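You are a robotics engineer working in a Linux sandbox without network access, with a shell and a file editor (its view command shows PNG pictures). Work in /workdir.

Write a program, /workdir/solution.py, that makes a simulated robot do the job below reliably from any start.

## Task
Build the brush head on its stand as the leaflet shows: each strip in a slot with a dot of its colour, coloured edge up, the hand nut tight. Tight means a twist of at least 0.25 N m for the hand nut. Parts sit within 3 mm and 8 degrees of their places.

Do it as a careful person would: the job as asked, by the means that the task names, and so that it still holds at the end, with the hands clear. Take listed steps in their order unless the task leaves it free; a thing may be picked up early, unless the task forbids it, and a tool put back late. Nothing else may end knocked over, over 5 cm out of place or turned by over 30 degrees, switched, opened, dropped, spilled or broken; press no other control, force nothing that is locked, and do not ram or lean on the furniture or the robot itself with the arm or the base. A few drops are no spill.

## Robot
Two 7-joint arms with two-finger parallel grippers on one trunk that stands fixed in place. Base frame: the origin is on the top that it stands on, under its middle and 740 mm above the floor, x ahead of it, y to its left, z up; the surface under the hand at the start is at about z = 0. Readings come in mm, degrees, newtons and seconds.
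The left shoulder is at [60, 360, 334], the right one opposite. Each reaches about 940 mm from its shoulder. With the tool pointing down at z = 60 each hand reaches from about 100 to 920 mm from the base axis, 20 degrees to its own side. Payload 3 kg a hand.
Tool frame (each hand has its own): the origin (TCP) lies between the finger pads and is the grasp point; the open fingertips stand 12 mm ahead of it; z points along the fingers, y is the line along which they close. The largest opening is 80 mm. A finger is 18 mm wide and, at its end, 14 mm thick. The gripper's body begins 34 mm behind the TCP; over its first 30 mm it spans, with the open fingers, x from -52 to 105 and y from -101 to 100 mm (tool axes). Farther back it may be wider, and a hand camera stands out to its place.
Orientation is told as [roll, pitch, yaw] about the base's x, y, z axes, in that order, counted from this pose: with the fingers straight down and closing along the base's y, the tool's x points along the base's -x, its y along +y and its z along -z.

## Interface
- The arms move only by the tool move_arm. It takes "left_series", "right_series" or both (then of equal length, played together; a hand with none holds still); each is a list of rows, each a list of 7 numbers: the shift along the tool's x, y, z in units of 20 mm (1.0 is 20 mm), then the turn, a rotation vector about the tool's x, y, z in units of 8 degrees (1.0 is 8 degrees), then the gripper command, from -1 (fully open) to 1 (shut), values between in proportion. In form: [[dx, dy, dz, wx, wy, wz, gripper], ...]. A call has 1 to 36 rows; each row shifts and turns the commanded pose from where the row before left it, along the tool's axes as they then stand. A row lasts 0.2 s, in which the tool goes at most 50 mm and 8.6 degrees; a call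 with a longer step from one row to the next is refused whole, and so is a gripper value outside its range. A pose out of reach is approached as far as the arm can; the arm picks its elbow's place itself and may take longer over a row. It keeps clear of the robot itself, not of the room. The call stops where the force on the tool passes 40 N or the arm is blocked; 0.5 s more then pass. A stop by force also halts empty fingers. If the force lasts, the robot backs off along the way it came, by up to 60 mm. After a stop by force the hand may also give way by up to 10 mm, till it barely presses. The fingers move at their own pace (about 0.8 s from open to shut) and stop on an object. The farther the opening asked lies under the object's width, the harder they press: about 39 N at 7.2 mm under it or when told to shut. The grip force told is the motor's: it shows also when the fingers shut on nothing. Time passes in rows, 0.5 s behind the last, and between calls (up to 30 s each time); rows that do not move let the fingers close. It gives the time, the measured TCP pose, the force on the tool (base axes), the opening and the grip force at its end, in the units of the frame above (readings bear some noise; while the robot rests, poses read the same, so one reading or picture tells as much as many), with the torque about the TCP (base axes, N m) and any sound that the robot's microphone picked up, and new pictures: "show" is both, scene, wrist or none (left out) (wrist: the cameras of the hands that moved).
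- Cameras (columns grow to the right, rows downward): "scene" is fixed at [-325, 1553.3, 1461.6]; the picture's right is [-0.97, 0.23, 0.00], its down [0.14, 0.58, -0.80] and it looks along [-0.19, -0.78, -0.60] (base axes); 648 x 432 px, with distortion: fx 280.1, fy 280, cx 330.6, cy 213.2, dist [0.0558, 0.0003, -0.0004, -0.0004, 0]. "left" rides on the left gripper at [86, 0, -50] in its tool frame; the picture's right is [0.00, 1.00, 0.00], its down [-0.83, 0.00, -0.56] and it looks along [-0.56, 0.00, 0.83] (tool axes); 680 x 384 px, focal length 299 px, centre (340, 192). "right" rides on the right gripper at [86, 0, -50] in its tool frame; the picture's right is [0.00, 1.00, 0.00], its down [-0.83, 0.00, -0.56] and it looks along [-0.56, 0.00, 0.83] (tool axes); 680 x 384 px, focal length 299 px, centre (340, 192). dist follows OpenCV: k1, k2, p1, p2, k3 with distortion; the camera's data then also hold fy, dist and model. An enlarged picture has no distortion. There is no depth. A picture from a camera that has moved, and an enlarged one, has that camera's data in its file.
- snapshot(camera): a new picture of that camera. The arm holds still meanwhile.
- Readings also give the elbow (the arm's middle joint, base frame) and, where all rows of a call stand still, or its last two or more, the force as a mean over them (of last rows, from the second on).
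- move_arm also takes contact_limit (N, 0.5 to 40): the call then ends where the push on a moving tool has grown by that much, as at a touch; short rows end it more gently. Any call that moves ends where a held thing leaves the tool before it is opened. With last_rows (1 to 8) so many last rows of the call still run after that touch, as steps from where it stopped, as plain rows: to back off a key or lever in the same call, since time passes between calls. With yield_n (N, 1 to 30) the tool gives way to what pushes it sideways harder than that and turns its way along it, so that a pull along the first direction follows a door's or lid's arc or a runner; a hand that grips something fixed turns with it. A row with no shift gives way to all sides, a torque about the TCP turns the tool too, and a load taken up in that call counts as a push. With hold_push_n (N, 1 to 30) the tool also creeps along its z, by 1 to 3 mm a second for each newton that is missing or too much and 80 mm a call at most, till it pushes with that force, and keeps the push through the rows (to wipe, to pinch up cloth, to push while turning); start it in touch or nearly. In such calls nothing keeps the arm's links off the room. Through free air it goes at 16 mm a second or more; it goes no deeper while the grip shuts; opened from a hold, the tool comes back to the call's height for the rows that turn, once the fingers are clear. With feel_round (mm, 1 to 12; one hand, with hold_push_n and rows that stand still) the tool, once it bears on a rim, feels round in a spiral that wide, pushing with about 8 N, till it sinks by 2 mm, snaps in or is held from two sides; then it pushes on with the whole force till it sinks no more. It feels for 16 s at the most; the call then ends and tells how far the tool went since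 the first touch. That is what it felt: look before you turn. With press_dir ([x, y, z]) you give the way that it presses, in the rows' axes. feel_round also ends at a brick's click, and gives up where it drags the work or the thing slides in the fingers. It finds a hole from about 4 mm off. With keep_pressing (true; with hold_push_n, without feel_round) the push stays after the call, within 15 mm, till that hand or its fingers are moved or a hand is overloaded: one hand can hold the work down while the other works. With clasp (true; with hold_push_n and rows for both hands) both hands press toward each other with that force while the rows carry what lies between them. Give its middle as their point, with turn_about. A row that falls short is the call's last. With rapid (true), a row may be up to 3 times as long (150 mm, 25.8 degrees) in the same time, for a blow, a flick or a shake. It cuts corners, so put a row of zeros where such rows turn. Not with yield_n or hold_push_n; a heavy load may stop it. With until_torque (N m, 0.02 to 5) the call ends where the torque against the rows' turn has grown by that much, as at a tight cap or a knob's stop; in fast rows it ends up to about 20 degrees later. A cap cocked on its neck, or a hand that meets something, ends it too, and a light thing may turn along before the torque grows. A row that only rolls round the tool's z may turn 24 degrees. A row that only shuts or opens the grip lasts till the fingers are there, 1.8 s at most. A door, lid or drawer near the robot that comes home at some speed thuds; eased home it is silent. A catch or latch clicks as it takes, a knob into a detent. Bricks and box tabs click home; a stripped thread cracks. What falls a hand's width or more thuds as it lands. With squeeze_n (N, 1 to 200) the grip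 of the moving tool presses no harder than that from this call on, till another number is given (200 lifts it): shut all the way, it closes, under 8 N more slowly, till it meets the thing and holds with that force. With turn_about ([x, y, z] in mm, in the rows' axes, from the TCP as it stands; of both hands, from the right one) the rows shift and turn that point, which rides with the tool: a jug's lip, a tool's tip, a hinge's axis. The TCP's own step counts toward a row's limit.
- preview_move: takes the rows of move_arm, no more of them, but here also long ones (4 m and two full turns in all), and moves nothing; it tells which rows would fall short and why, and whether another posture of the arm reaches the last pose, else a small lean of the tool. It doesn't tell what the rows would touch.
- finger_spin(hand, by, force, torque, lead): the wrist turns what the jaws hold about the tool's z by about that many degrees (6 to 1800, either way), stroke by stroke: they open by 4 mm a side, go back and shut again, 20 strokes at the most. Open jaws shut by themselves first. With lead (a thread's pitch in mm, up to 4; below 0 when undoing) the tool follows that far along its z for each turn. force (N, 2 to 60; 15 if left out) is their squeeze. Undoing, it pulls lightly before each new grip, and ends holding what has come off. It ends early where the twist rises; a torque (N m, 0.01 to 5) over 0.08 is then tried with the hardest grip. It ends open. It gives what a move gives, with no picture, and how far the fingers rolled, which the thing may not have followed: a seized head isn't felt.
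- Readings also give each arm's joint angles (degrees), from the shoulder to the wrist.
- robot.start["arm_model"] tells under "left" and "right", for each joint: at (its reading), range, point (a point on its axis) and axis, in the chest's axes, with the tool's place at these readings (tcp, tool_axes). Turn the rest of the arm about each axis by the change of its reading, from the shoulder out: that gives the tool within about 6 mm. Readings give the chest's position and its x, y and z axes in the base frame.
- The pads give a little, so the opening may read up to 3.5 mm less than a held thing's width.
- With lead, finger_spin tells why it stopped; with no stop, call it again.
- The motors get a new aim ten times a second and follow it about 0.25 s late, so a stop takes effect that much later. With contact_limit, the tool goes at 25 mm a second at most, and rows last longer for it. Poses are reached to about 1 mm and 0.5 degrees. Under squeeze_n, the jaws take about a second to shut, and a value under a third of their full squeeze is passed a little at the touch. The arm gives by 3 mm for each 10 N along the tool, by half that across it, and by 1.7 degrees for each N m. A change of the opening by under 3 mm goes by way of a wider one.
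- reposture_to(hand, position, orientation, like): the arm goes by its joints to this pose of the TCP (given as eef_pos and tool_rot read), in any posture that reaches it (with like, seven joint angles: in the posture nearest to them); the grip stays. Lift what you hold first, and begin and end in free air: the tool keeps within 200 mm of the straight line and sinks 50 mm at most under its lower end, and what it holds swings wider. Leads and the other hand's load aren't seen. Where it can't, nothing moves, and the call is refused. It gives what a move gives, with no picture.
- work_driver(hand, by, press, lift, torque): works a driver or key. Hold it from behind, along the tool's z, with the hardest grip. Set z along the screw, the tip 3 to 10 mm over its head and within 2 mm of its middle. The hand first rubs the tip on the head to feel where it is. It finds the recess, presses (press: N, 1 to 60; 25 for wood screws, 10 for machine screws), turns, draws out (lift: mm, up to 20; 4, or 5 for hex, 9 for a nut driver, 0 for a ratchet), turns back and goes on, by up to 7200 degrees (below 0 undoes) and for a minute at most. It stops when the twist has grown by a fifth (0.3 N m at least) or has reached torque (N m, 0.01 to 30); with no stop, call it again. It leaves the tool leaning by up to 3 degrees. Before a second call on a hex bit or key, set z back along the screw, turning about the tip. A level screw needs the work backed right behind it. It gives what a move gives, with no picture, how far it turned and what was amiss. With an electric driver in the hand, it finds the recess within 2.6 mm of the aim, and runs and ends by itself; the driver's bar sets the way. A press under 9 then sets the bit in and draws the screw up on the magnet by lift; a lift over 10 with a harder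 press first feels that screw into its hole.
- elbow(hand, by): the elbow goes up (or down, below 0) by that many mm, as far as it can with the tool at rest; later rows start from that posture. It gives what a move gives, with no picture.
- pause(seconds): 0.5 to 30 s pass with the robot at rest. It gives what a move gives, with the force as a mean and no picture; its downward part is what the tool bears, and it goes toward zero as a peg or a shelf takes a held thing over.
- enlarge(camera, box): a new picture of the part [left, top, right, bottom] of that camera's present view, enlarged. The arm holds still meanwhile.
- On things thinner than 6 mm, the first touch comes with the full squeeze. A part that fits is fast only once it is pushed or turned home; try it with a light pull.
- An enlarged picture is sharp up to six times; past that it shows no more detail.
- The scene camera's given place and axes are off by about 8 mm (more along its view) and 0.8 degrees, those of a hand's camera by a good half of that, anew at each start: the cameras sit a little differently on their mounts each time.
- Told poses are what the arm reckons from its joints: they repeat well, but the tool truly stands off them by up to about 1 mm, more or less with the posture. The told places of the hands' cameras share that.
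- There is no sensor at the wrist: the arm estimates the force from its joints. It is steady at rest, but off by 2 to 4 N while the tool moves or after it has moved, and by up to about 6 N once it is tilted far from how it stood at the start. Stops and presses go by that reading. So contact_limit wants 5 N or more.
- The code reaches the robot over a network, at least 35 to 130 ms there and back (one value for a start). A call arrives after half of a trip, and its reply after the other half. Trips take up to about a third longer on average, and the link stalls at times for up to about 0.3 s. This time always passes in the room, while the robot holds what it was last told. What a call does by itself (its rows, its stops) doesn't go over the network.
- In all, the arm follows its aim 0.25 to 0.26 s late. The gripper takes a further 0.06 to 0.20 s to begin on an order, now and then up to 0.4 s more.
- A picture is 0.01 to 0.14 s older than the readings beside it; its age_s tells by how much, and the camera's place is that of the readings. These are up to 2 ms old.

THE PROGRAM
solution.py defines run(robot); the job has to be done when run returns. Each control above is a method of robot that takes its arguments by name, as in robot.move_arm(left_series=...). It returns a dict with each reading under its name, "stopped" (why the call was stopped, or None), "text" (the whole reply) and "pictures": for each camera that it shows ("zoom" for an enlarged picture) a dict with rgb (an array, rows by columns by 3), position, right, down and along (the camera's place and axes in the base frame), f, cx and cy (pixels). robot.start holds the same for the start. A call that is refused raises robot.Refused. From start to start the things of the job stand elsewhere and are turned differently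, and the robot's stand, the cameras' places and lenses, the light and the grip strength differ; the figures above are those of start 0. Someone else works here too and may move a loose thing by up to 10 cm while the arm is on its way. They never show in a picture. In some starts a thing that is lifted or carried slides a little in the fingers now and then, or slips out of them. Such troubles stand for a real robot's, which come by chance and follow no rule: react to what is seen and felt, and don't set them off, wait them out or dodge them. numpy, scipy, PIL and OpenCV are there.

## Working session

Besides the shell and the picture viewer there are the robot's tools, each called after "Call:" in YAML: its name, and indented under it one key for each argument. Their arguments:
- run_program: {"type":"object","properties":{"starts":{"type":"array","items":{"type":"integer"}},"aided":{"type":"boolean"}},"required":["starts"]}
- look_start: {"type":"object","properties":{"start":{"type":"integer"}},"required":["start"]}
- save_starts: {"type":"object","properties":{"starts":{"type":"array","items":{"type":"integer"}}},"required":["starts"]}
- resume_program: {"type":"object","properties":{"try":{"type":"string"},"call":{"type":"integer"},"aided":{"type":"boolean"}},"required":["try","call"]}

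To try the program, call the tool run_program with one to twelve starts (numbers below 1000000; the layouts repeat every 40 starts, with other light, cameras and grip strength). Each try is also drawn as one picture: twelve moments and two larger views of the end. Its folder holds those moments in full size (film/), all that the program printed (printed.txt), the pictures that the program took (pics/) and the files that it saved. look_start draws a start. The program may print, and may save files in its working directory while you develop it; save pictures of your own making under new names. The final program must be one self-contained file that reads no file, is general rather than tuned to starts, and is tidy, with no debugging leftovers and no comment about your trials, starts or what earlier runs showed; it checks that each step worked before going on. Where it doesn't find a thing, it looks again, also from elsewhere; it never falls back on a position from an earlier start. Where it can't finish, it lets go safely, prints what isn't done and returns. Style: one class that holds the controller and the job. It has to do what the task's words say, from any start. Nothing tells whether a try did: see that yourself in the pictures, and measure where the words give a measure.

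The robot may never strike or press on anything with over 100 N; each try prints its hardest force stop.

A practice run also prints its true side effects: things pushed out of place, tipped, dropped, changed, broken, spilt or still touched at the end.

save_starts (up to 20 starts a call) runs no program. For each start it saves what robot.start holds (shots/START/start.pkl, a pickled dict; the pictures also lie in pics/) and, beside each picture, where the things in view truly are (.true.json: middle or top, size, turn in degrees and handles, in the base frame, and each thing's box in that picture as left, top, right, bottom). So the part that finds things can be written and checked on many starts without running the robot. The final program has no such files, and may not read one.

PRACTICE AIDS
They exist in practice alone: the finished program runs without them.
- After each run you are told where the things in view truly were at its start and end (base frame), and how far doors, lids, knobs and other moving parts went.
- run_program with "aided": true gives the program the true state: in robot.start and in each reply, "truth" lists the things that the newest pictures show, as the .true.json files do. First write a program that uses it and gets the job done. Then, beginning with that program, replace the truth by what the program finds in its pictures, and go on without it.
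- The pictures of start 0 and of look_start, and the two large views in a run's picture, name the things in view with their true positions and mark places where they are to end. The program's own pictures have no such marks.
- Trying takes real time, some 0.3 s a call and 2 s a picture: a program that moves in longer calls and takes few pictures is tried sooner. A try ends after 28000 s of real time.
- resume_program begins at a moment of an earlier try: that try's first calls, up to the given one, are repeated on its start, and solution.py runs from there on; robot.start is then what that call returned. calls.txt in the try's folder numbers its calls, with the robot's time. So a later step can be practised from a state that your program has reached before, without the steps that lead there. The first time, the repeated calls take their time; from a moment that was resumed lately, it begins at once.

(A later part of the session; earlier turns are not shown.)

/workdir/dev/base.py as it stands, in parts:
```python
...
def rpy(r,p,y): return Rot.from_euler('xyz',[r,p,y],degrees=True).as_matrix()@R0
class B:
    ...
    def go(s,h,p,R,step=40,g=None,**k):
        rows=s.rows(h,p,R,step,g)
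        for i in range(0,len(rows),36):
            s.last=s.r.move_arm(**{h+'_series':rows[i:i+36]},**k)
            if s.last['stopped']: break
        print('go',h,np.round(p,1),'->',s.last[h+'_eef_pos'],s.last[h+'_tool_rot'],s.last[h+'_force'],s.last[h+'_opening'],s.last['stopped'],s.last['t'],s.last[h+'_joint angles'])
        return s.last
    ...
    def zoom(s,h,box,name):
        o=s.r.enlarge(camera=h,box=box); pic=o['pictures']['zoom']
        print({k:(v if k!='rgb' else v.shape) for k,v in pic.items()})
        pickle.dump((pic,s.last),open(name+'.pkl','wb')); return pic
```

Call:
run_program:
  starts: [0]
  aided: true

```text
start 0: the program ran to its end; ended at 12 s after 16 calls; force stops 0; side effects: none; picture: runs/004_start0/film.png
truly, at the start (base frame, mm): slotted hub middle [428.0, 354.0, 37.0], turned 92.0 degrees; end flange middle [203.0, 379.0, 13.0], turned 176.0 degrees; spacer ring middle [438.0, -2.0, 20.0], turned -108.0 degrees; red brush strip middle [318.0, 255.0, 37.0], turned -90.0 degrees; blue brush strip middle [318.0, -65.0, 37.0], turned -90.0 degrees; red brush strip middle [362.0, 255.0, 37.0], turned -90.0 degrees; blue brush strip middle [362.0, -65.0, 37.0], turned -90.0 degrees; red brush strip middle [406.0, 255.0, 37.0], turned -90.0 degrees; blue brush strip middle [406.0, -65.0, 37.0], turned -90.0 degrees; red brush strip middle [450.0, 255.0, 37.0], turned -90.0 degrees; blue brush strip middle [450.0, -65.0, 37.0], turned -90.0 degrees; hand nut middle [342.0, -186.0, 20.0], turned 133.0 degrees; leaflet middle [596.0, 138.0, 133.0], turned -92.0 degrees; cup hinge middle [470.0, -245.0, 31.0], turned -90.0 degrees; dressing stand middle [365.0, 95.0, 85.0], turned -90.0 degrees;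 cup hinge middle [470.0, -325.0, 31.0], turned -90.0 degrees
truly, at the end (base frame, mm): slotted hub middle [428.0, 354.0, 37.0], turned 92.0 degrees; spacer ring middle [181.0, 201.0, 8.0], turned 48.0 degrees; end flange middle [203.0, 379.0, 13.0], turned 176.0 degrees; spacer ring middle [438.0, -2.0, 20.0], turned -108.0 degrees; end flange middle [143.0, -107.0, 4.0], turned -118.0 degrees; red brush strip middle [318.0, 255.0, 37.0], turned -90.0 degrees; blue brush strip middle [318.0, -65.0, 37.0], turned -90.0 degrees; red brush strip middle [362.0, 255.0, 37.0], turned -90.0 degrees; blue brush strip middle [362.0, -65.0, 37.0], turned -90.0 degrees; red brush strip middle [406.0, 255.0, 37.0], turned -90.0 degrees; blue brush strip middle [406.0, -65.0, 37.0], turned -90.0 degrees; red brush strip middle [450.0, 255.0, 37.0], turned -90.0 degrees; blue brush strip middle [450.0, -65.0, 37.0], turned -90.0 degrees; thick washer middle [250.0, 140.0, 22.0], turned -90.0 degrees; hand nut middle [342.0, -186.0, 20.0], turned 133.0 degrees; door rail middle [315.0, -252.0, 9.0], turned 0.0 degrees
 300 -200  380] -> [300.3, -199.6, 379.1] [0.0, -0.1, 0.1] [-1.9, 0.0, 0.0] 80.0 None 4.4 [27.7, -50.8, 4.8, 154.5, 3.8, 76.2, 29.8]
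go left [400 140 330] -> [398.8, 140.5, 329.5] [0.1, -20.1, -0.3] [-0.4, 1.1, -1.0] 80.0 None 6.7 [6.6, -38.2, 30.3, 156.7, 10.9, 40.8, 26.5]
{'position': array([300.9, 140.9, 347.7]), 'right': array([ 0.0029,  1.    , -0.    ]), 'down': array([ 0.5826, -0.0016,  0.8128]), 'along': array([ 0.8128, -0.0023, -0.5826]), 'f': 844.3, 'cx': 678.8, 'cy': 542.1, 'age_s': 0.025, 'rgb': (384, 680, 3)}
{'position': array([300.9, 140.9, 347.8]), 'right': array([ 3.1e-03,  1.0e+00, -3.0e-04]), 'down': array([ 0.5827, -0.0015,  0.8127]), 'along': array([ 0.8127, -0.0026, -0.5827]), 'f': 844.3, 'cx': 1.2, 'cy': 542.1, 'age_s': 0.052, 'rgb': (384, 680, 3)}
{'position': array([300.9, 140.9, 347.8]), 'right': array([ 3.2e-03,  1.0e+00, -5.0e-04]), 'down': array([ 0.5828, -0.0014,  0.8127]), 'along': array([ 0.8127, -0.0028, -0.5828]), 'f': 844.3, 'cx': 678.8, 'cy': 203.3, 'age_s': 0.035, 'rgb': (384, 680, 3)}
{'position': array([301. , 140.9, 347.8]), 'right': array([ 3.3e-03,  1.0e+00, -6.0e-04]), 'down': array([ 0.5829, -0.0014,  0.8126]), 'along': array([ 0.8126, -0.003 , -0.5829]), 'f': 844.3, 'cx': 1.2, 'cy': 203.3, 'age_s': 0.052, 'rgb': (384, 680, 3)}
go left [300 140 330] -> [300.3, 139.9, 330.6] [-0.2, 25.0, -0.2] [0.9, 0.6, -1.6] 80.0 None 8.7 [12.1, -28.0, 19.8, 143.2, 20.8, 86.6, 22.3]
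go left [300 330 260] -> [299.3, 331.1, 260.0] [0.0, 25.1, 0.0] [1.0, 0.7, -0.9] 80.0 None 10.7 [-0.5, -34.7, 5.7, 160.1, 4.8, 79.7, 1.6]
go right [ 300 -100  260] -> [299.7, -99.3, 260.5] [-0.3, 24.9, 0.0] [0.3, 0.6, 0.0] 80.0 None 12.1 [32.9, -16.8, 6.7, 146.1, 18.0, 71.6, 30.0]
t: 12.1
left_eef_pos: [299.5, 330.8, 260.1]
left_tool_rot: [0.2, 25.0, 0.0]
left_force: [1.3, 0.8, 2.2]
left_ft_torque: [-0.21, 0.07, -0.12]
left_opening: 80.0
left_gripper_force: 0.0
left_joint angles: [-0.4, -34.8, 5.8, 160.1, 4.7, 79.6, 1.7]
left_elbow: [-52.9, 351.0, 640.0]
right_eef_pos: [299.7, -99.3, 260.5]
right_tool_rot: [-0.3, 24.9, 0.0]
right_force: [0.3, 0.6, 0.0]
right_ft_torque: [-0.03, -0.3, 0.26]
right_opening: 80.0
right_gripper_force: 0.0
right_joint angles: [32.9, -16.8, 6.7, 146.1, 18.0, 71.6, 30.0]
right_elbow: [43.9, -359.0, 660.1]
right joints allow a turn about the tool's z of: [90.0, -300.0]
chest position: [0.0, -0.2, 333.9]
chest axes: [[1.0, 0.0, 0.0], [0.0, 1.0, 0.0], [0.0, 0.0, 1.0]]
dict_keys(['stopped', 'text', 'taken', 'truth', 'pictures'])
```

```bash
cd /workdir; ls -R runs/004_start0 | head -80; cat runs/004_start0/calls.txt; cd runs/004_start0; python3 -c "
import pickle,cv2,numpy as np
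L=lambda n: pickle.load(open(n+'.pkl','rb'))[0]['rgb'][::-1,::-1,::-1]
cv2.imwrite('/workdir/pics/leaf0.png',np.vstack([np.hstack([L('z3'),L('z2')]),np.hstack([L('z1'),L('z0')])]))
cv2.imwrite('/workdir/pics/v0.png',np.vstack([np.hstack([L('a'),L('b')]),np.hstack([L('c'),L('d')])]))
"
```

```text
runs/004_start0:
a.pkl
b.pkl
c.pkl
calls.txt
d.pkl
film
film.png
pics
printed.txt
solution.py
z0.pkl
z1.pkl
z2.pkl
z3.pkl

runs/004_start0/film:
00_0s.png
01_0s.png
02_7s.png
03_7s.png
04_7s.png
05_12s.png
06_12s.png
07_12s.png
08_12s.png
09_12s.png
10_12s.png
11_12s.png

runs/004_start0/pics:
000_left.json
000_left.png
000_right.json
000_right.png
000_scene.json
000_scene.png
006_left.json
006_left.png
007_zoom.json
007_zoom.png
008_zoom.json
008_zoom.png
009_zoom.json
009_zoom.png
010_zoom.json
010_zoom.png
012_left.json
012_left.png
014_left.json
014_left.png
017_right.json
017_right.png
018_scene.json
018_scene.png
1 1.2 s move_arm
2 2.1 s move_arm
3 4.4 s move_arm
4 6.7 s move_arm
5 6.8 s snapshot
6 6.8 s enlarge
7 6.9 s enlarge
8 6.9 s enlarge
9 7.0 s enlarge
10 8.7 s move_arm
11 8.8 s snapshot
12 10.7 s move_arm
13 10.7 s snapshot
14 12.1 s move_arm
15 12.1 s snapshot
16 12.2 s snapshot
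```

View /workdir/pics/leaf0.png

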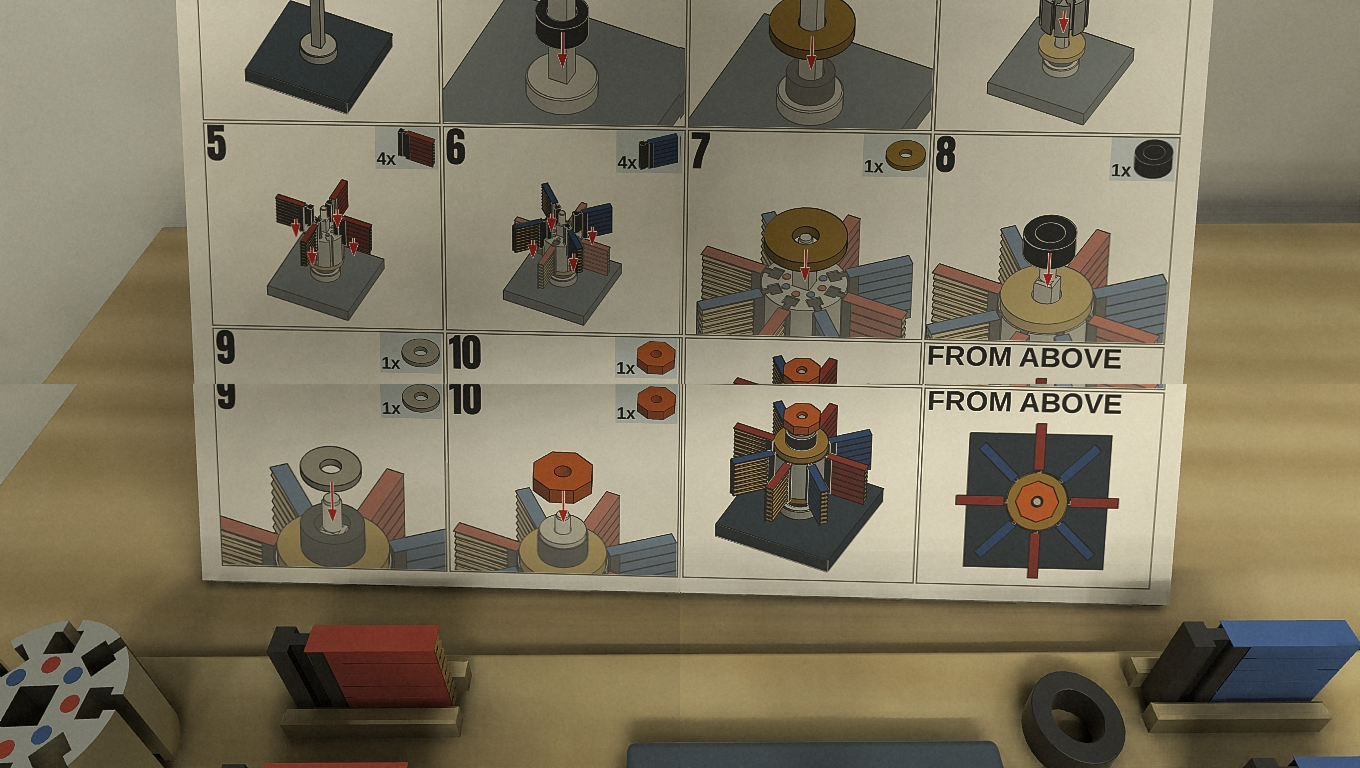

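View /workdir/pics/v0.png

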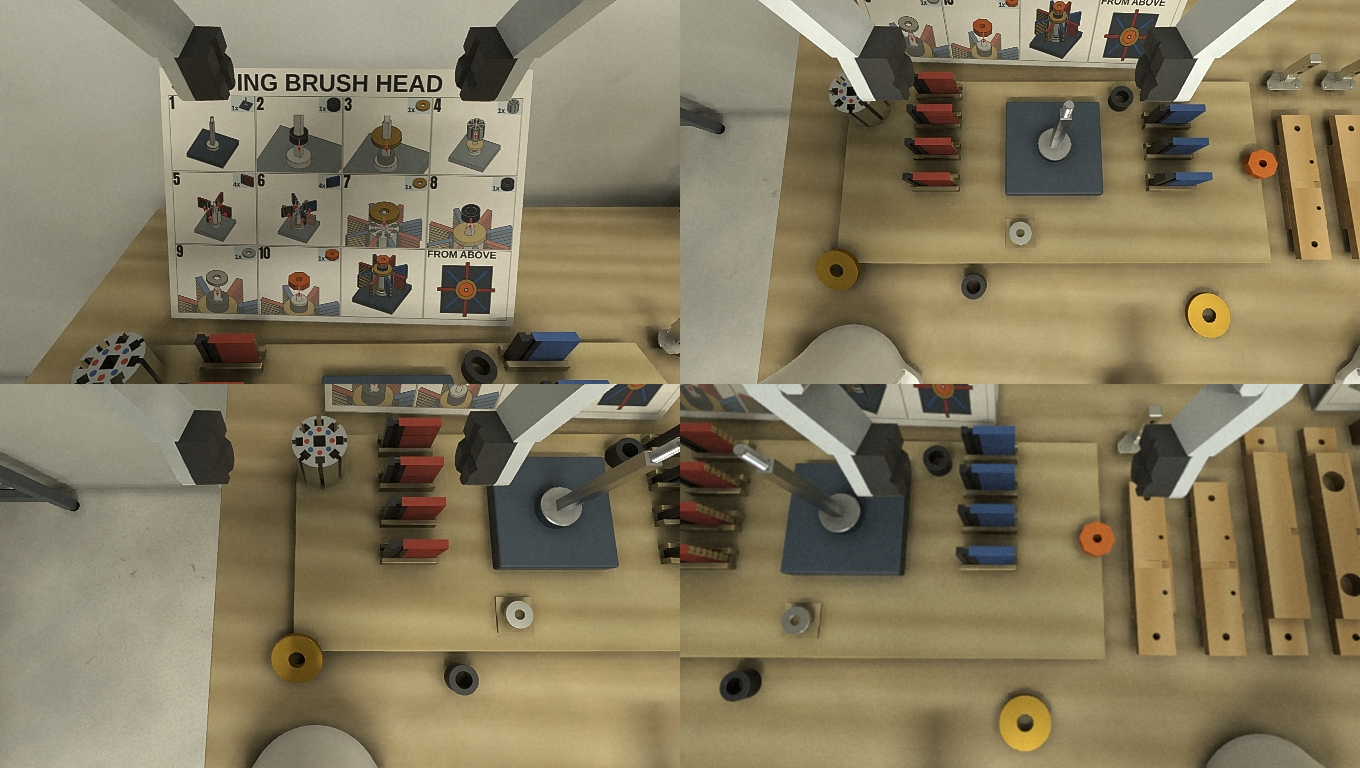

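View /workdir/runs/004_start0/film.png

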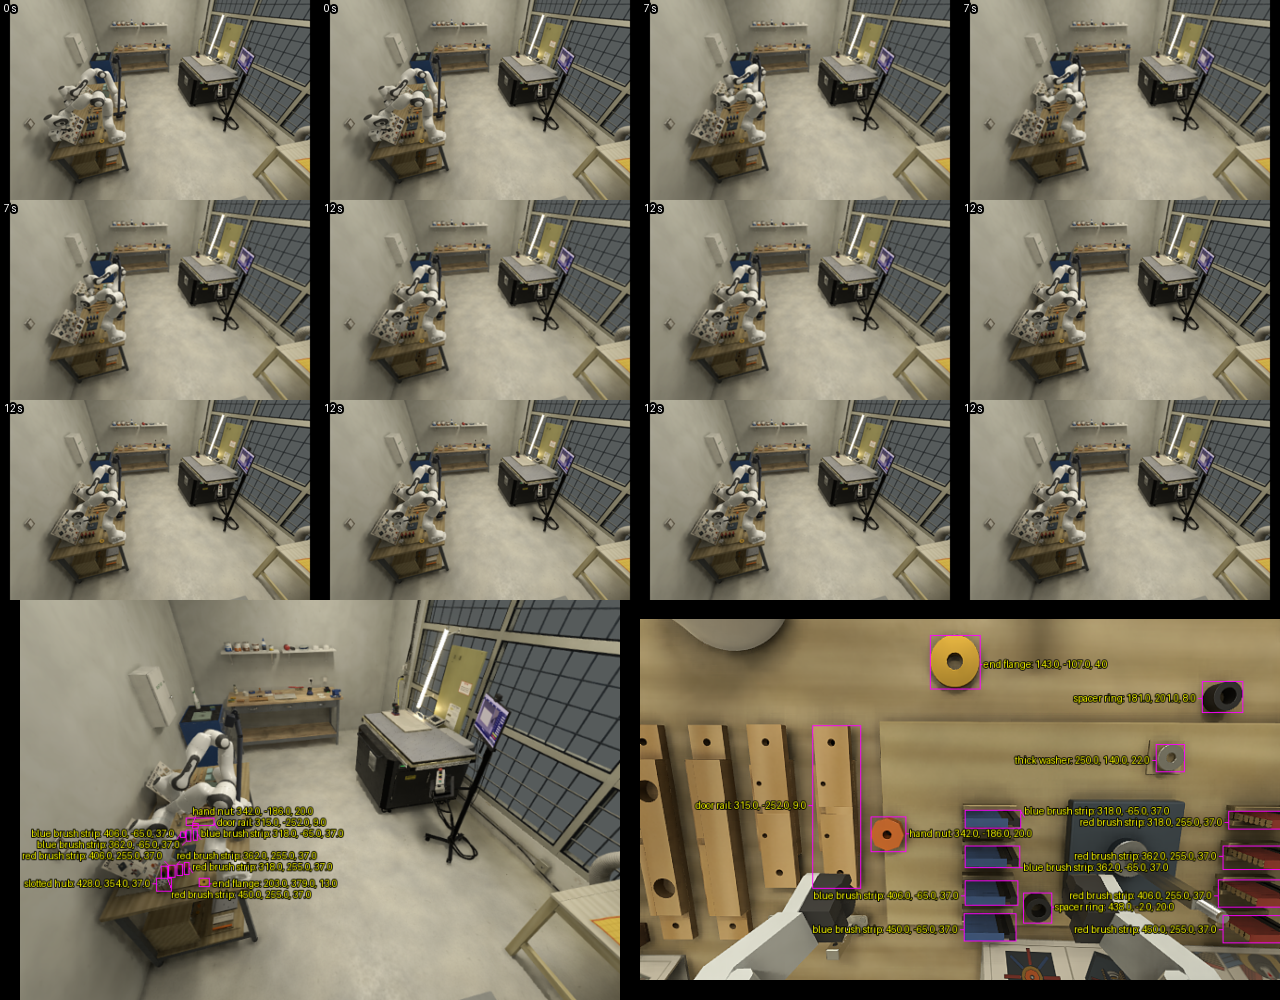

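```bash
cd /workdir; cat >> dev/base.py <<'E'
    def lookat(s,h,target,dist,pitch,yaw,name,half=45,off=0):
        R=rpy(0,pitch,yaw)
        al=R@np.array([-0.5627,0,0.8266])
        dn=R@np.array([-0.8266,0,-0.5627])
        d=al-dn*0.2; d/=np.linalg.norm(d)
        c=np.array(target)-d*dist
        p=c-R@np.array([86,0,-50.])
        s.go(h,p,R)
        s.last=s.r.pause(seconds=0.5)
        v=192-0.2*299; w=299*half/dist; w=max(w,32)
        return s.zoom(h,[340-w*680/384,v-w,340+w*680/384,v+w],name)
E
cat dev/base.py > solution.py; cat >> solution.py <<'E'
def run(robot):
    b=B(robot)
    b.go('left',[512,434,380],rpy(0,0,0))
    b.go('right',[556,-62,380],rpy(0,0,0))
    b.go('right',[300,-300,380],rpy(0,0,0))
    b.go('left',[400,354,330],rpy(0,0,0))
    b.lookat('left',[428,354,62],200,22.9,0,'hubtop',35)
    b.lookat('left',[428,354,37],200,-15,0,'hubside',45)
    b.lookat('left',[318,255,61],200,22.9,0,'striptop',35)
    b.lookat('left',[318,255,37],200,-25,0,'stripside',40)
    b.lookat('left',[318,255,37],200,-25,-75,'stripend',40)
    b.lookat('left',[318,255,37],240,-15,0,'x',40)
    b.lookat('left',[250,140,24],200,22.9,0,'washtop',30)
    b.lookat('left',[250,140,24],200,-10,0,'washside',30)
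    b.go('left',[300,140,300],rpy(0,0,0))
    b.lookat('left',[365,95,158],200,22.9,0,'spintop',30)
    b.lookat('left',[365,95,135],200,-35,0,'spinside',35)
    b.lookat('left',[365,95,90],260,-35,0,'spinside2',85)
    b.go('left',[300,400,300],rpy(0,0,0))
    b.lookat('right',[342,-186,28],200,22.9,0,'nuttop',30)
    b.lookat('right',[342,-186,20],200,-20,0,'nutside',30)
    b.lookat('right',[438,-2,28],200,22.9,0,'ringtop',30)
    b.go('right',[300,-100,300],rpy(0,0,0))
    b.lookat('right',[143,-107,8],200,22.9,0,'flangetop',35)
E
```

```text
(no output)
```

Call:
run_program:
  starts: [0]
  aided: true

```text
start 0: the program ran to its end; ended at 51 s after 52 calls; force stops 0; side effects: none; picture: runs/005_start0/film.png
truly, at the start (base frame, mm): slotted hub middle [428.0, 354.0, 37.0], turned 92.0 degrees; end flange middle [203.0, 379.0, 13.0], turned 176.0 degrees; spacer ring middle [438.0, -2.0, 20.0], turned -108.0 degrees; red brush strip middle [318.0, 255.0, 37.0], turned -90.0 degrees; blue brush strip middle [318.0, -65.0, 37.0], turned -90.0 degrees; red brush strip middle [362.0, 255.0, 37.0], turned -90.0 degrees; blue brush strip middle [362.0, -65.0, 37.0], turned -90.0 degrees; red brush strip middle [406.0, 255.0, 37.0], turned -90.0 degrees; blue brush strip middle [406.0, -65.0, 37.0], turned -90.0 degrees; red brush strip middle [450.0, 255.0, 37.0], turned -90.0 degrees; blue brush strip middle [450.0, -65.0, 37.0], turned -90.0 degrees; hand nut middle [342.0, -186.0, 20.0], turned 133.0 degrees; leaflet middle [596.0, 138.0, 133.0], turned -92.0 degrees; cup hinge middle [470.0, -245.0, 31.0], turned -90.0 degrees; dressing stand middle [365.0, 95.0, 85.0], turned -90.0 degrees; cup hinge middle [470.0,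 -325.0, 31.0], turned -90.0 degrees
truly, at the end (base frame, mm): slotted hub middle [428.0, 354.0, 37.0], turned 92.0 degrees; end flange middle [203.0, 379.0, 13.0], turned 176.0 degrees; spacer ring middle [438.0, -2.0, 20.0], turned -108.0 degrees; end flange middle [143.0, -107.0, 4.0], turned -118.0 degrees; red brush strip middle [318.0, 255.0, 37.0], turned -90.0 degrees; blue brush strip middle [318.0, -65.0, 37.0], turned -90.0 degrees; red brush strip middle [362.0, 255.0, 37.0], turned -90.0 degrees; blue brush strip middle [362.0, -65.0, 37.0], turned -90.0 degrees; red brush strip middle [406.0, 255.0, 37.0], turned -90.0 degrees; blue brush strip middle [406.0, -65.0, 37.0], turned -90.0 degrees; red brush strip middle [450.0, 255.0, 37.0], turned -90.0 degrees; blue brush strip middle [450.0, -65.0, 37.0], turned -90.0 degrees; thick washer middle [250.0, 140.0, 22.0], turned -90.0 degrees; hand nut middle [342.0, -186.0, 20.0], turned 133.0 degrees; door rail middle [315.0, -252.0, 9.0], turned 0.0 degrees; dressing stand middle [365.0, 95.0, 85.0], turned -90.0 degrees
down': array([3.572e-01, 6.000e-04, 9.341e-01]), 'along': array([ 0.9341,  0.0093, -0.3572]), 'f': 1096.8, 'cx': 340.0, 'cy': 411.3, 'age_s': 0.052, 'rgb': (384, 680, 3)}
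go left [243.8  95.  236.4] -> [244.2, 95.7, 236.3] [0.1, -35.0, -0.1] [-3.4, 0.8, -0.9] 80.0 None 32.9 [13.8, -84.2, 81.4, 171.8, 65.1, 53.6, 27.6]
{'position': array([144.6,  94.6, 228.3]), 'right': array([-1.0e-04,  1.0e+00,  1.2e-03]), 'down': array([ 0.3493, -0.0011,  0.9371]), 'along': array([ 9.371e-01,  6.000e-04, -3.493e-01]), 'f': 587.3, 'cx': 340.0, 'cy': 309.6, 'age_s': 0.033, 'rgb': (384, 680, 3)}
go left [300 400 300] -> [249.7, 122.6, 242.5] [0.5, -32.0, -0.5] [-1.5, 0.2, -0.3] 80.0 None 35.0 [11.7, -98.6, 81.1, 173.8, 71.8, 69.1, 18.6]
go right [ 401.6 -186.   148.5] -> [402.1, -186.8, 148.1] [-0.3, 23.0, 0.1] [1.8, 1.0, 0.3] 80.0 None 36.9 [26.2, 2.4, -2.7, 144.1, 10.7, 55.5, 15.6]
{'position': array([ 342.3, -186.6,  228.7]), 'right': array([-0.0046,  1.    , -0.0027]), 'down': array([0.9802, 0.0051, 0.1983]), 'along': array([ 0.1983, -0.0018, -0.9802]), 'f': 1280.1, 'cx': 340.0, 'cy': 448.2, 'age_s': 0.018, 'rgb': (384, 680, 3)}
go right [ 303.7 -186.   148.9] -> [316.2, -186.0, 148.8] [0.1, -14.8, -0.4] [0.8, -0.8, 0.8] 80.0 None 40.1 [67.1, -26.0, -45.2, 173.7, -67.4, 25.9, 85.2]
{'position': array([ 220.2, -185.4,  176. ]), 'right': array([4.7e-03, 1.0e+00, 1.0e-04]), 'down': array([ 0.6566, -0.0032,  0.7542]), 'along': array([ 0.7542, -0.0035, -0.6565]), 'f': 1280.1, 'cx': 340.0, 'cy': 448.2, 'age_s': 0.018, 'rgb': (384, 680, 3)}
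go right [497.6  -2.  148.5] -> [496.4, -1.5, 149.4] [0.4, 23.0, 0.2] [-0.9, 0.5, 0.4] 80.0 None 44.1 [76.5, 36.5, -46.8, 106.0, 39.3, 74.6, 11.1]
{'position': array([436.8,  -1.7, 229.8]), 'right': array([-0.0023,  1.    ,  0.0063]), 'down': array([0.9808, 0.0011, 0.1953]), 'along': array([ 0.1953,  0.0066, -0.9808]), 'f': 1280.1, 'cx': 340.0, 'cy': 448.2, 'age_s': 0.05, 'rgb': (384, 680, 3)}
go right [ 300 -100  300] -> [300.9, -99.7, 300.1] [0.0, -0.2, 0.4] [-1.5, -0.2, 0.1] 80.0 None 48.0 [84.8, -40.0, -36.0, 154.2, -25.5, 62.3, 67.8]
go right [ 202.6 -107.   128.5] -> [201.9, -107.1, 128.4] [-0.3, 23.3, -0.2] [0.3, 0.6, 0.6] 80.0 None 49.5 [108.1, -21.6, -62.7, 166.7, -2.7, 39.4, 52.2]
{'position': array([ 142.7, -106.4,  209.2]), 'right': array([-9.e-04,  1.e+00, -5.e-03]), 'down': array([0.9815, 0.0019, 0.1917]), 'along': array([ 0.1917, -0.0047, -0.9815]), 'f': 1096.8, 'cx': 340.0, 'cy': 411.3, 'age_s': 0.037, 'rgb': (384, 680, 3)}
```

```bash
cd /workdir; grep '^go' runs/005_start0/printed.txt; cat > dev/mont.py <<'E'
import pickle,cv2,numpy as np,sys
d=sys.argv[1]; out=sys.argv[2]
def L(n):
    im=pickle.load(open(d+'/'+n+'.pkl','rb'))[0]['rgb'][:,:,::-1].copy()
    im=cv2.resize(im,(680,384)) if im.shape[:2]!=(384,680) else im
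    cv2.putText(im,n,(5,18),0,0.6,(0,255,0),2); return im
ims=[L(n) for n in sys.argv[3:]]
if len(ims)%2: ims.append(ims[0]*0)
cv2.imwrite(out,np.vstack([np.hstack(ims[i:i+2]) for i in range(0,len(ims),2)]))
E
python3 dev/mont.py runs/005_start0 pics/m1.png hubtop hubside striptop stripside stripend spintop; python3 dev/mont.py runs/005_start0 pics/m2.png spinside spinside2 washtop washside nuttop nutside ringtop flangetop
```

```text
go left [512 434 380] -> [511.8, 434.4, 380.5] [-0.1, 0.0, 0.2] [0.6, 2.1, -0.6] 80.0 None 1.2 [-10.1, -17.5, 0.7, 130.3, 0.3, 67.2, -9.4]
go right [556 -62 380] -> [556.0, -63.0, 379.7] [0.0, 0.0, 0.0] [0.9, -0.8, 0.9] 80.0 None 2.1 [25.3, 3.5, 5.8, 107.1, -0.4, 69.4, 31.2]
go right [ 300 -300  380] -> [300.1, -299.2, 379.5] [0.2, -0.2, 0.1] [-0.4, 0.8, -0.8] 80.0 None 4.5 [19.4, -60.3, -3.9, 158.8, -3.3, 81.2, 17.9]
go left [400 354 330] -> [399.7, 354.5, 329.4] [0.2, -0.3, -0.3] [-0.1, 1.0, 0.0] 80.0 None 5.8 [-5.3, -38.2, 5.9, 154.5, 3.9, 63.3, -2.6]
go left [487.6 354.  182.5] -> [487.4, 354.5, 182.0] [0.2, 23.3, 0.0] [-1.1, 1.6, -1.2] 80.0 None 7.4 [-6.6, 5.6, 7.4, 133.1, -0.6, 64.6, 1.2]
go left [401.1 354.  168.7] -> [401.0, 354.0, 169.4] [-0.3, -14.8, 0.0] [1.5, 0.3, 0.1] 80.0 None 10.3 [-19.4, -22.3, 31.9, 173.4, 39.2, 14.1, -25.3]
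go left [377.6 255.  181.5] -> [377.7, 255.0, 181.4] [0.0, 22.8, 0.2] [-0.3, 1.2, 0.1] 80.0 None 13.2 [-29.5, -13.0, 45.8, 151.2, 16.7, 61.7, 2.9]
go left [268.6 255.  162. ] -> [318.4, 255.0, 170.8] [0.1, -3.3, -0.1] [-1.1, 1.5, -2.8] 80.0 None 15.7 [-24.6, -56.9, 66.2, 173.7, 63.8, 56.5, -18.6]
go left [305.2 302.7 162. ] -> [317.2, 259.8, 169.5] [-1.1, -5.4, -7.4] [-0.4, 2.1, -1.9] 80.0 None 17.9 [-33.8, -87.3, 79.2, 173.9, 83.0, 84.7, -35.5]
go left [266.5 255.  200.3] -> [317.1, 259.8, 169.4] [-1.2, -5.3, -7.4] [-0.4, 2.4, -2.4] 80.0 None 19.7 [-33.8, -87.2, 79.1, 173.9, 82.9, 84.8, -35.5]
go left [309.6 140.  144.5] -> [317.9, 258.8, 169.2] [-1.1, -4.8, -7.4] [0.2, 1.2, -1.2] 80.0 None 21.6 [-34.5, -87.0, 79.1, 173.3, 82.5, 85.0, -35.6]
go left [234.6 140.  157.6] -> [311.3, 246.9, 168.2] [-1.2, -5.3, -6.5] [-0.1, 2.9, -0.3] 80.0 None 23.6 [-32.4, -98.8, 82.7, 173.8, 87.6, 95.7, -32.2]
go left [300 140 300] -> [299.7, 139.5, 300.9] [0.3, -0.1, 0.2] [0.0, 3.8, -0.3] 80.0 None 26.2 [-29.4, -81.0, 57.8, 153.5, 56.8, 95.3, -7.0]
go left [424.6  95.  278.5] -> [424.6, 94.8, 277.5] [-0.4, 23.4, -0.7] [-0.9, 2.5, -3.9] 80.0 None 27.6 [-65.6, -50.7, 81.3, 122.0, 49.7, 99.6, -6.5]
go left [294.6  95.  249.5] -> [294.4, 95.2, 249.8] [0.1, -35.0, 0.4] [0.1, 3.3, -2.1] 80.0 None 30.8 [-0.5, -85.6, 80.7, 167.4, 71.2, 53.6, 15.5]
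go left [243.8  95.  236.4] -> [244.2, 95.7, 236.3] [0.1, -35.0, -0.1] [-3.4, 0.8, -0.9] 80.0 None 32.9 [13.8, -84.2, 81.4, 171.8, 65.1, 53.6, 27.6]
go left [300 400 300] -> [249.7, 122.6, 242.5] [0.5, -32.0, -0.5] [-1.5, 0.2, -0.3] 80.0 None 35.0 [11.7, -98.6, 81.1, 173.8, 71.8, 69.1, 18.6]
go right [ 401.6 -186.   148.5] -> [402.1, -186.8, 148.1] [-0.3, 23.0, 0.1] [1.8, 1.0, 0.3] 80.0 None 36.9 [26.2, 2.4, -2.7, 144.1, 10.7, 55.5, 15.6]
go right [ 303.7 -186.   148.9] -> [316.2, -186.0, 148.8] [0.1, -14.8, -0.4] [0.8, -0.8, 0.8] 80.0 None 40.1 [67.1, -26.0, -45.2, 173.7, -67.4, 25.9, 85.2]
go right [497.6  -2.  148.5] -> [496.4, -1.5, 149.4] [0.4, 23.0, 0.2] [-0.9, 0.5, 0.4] 80.0 None 44.1 [76.5, 36.5, -46.8, 106.0, 39.3, 74.6, 11.1]
go right [ 300 -100  300] -> [300.9, -99.7, 300.1] [0.0, -0.2, 0.4] [-1.5, -0.2, 0.1] 80.0 None 48.0 [84.8, -40.0, -36.0, 154.2, -25.5, 62.3, 67.8]
go right [ 202.6 -107.   128.5] -> [201.9, -107.1, 128.4] [-0.3, 23.3, -0.2] [0.3, 0.6, 0.6] 80.0 None 49.5 [108.1, -21.6, -62.7, 166.7, -2.7, 39.4, 52.2]
```

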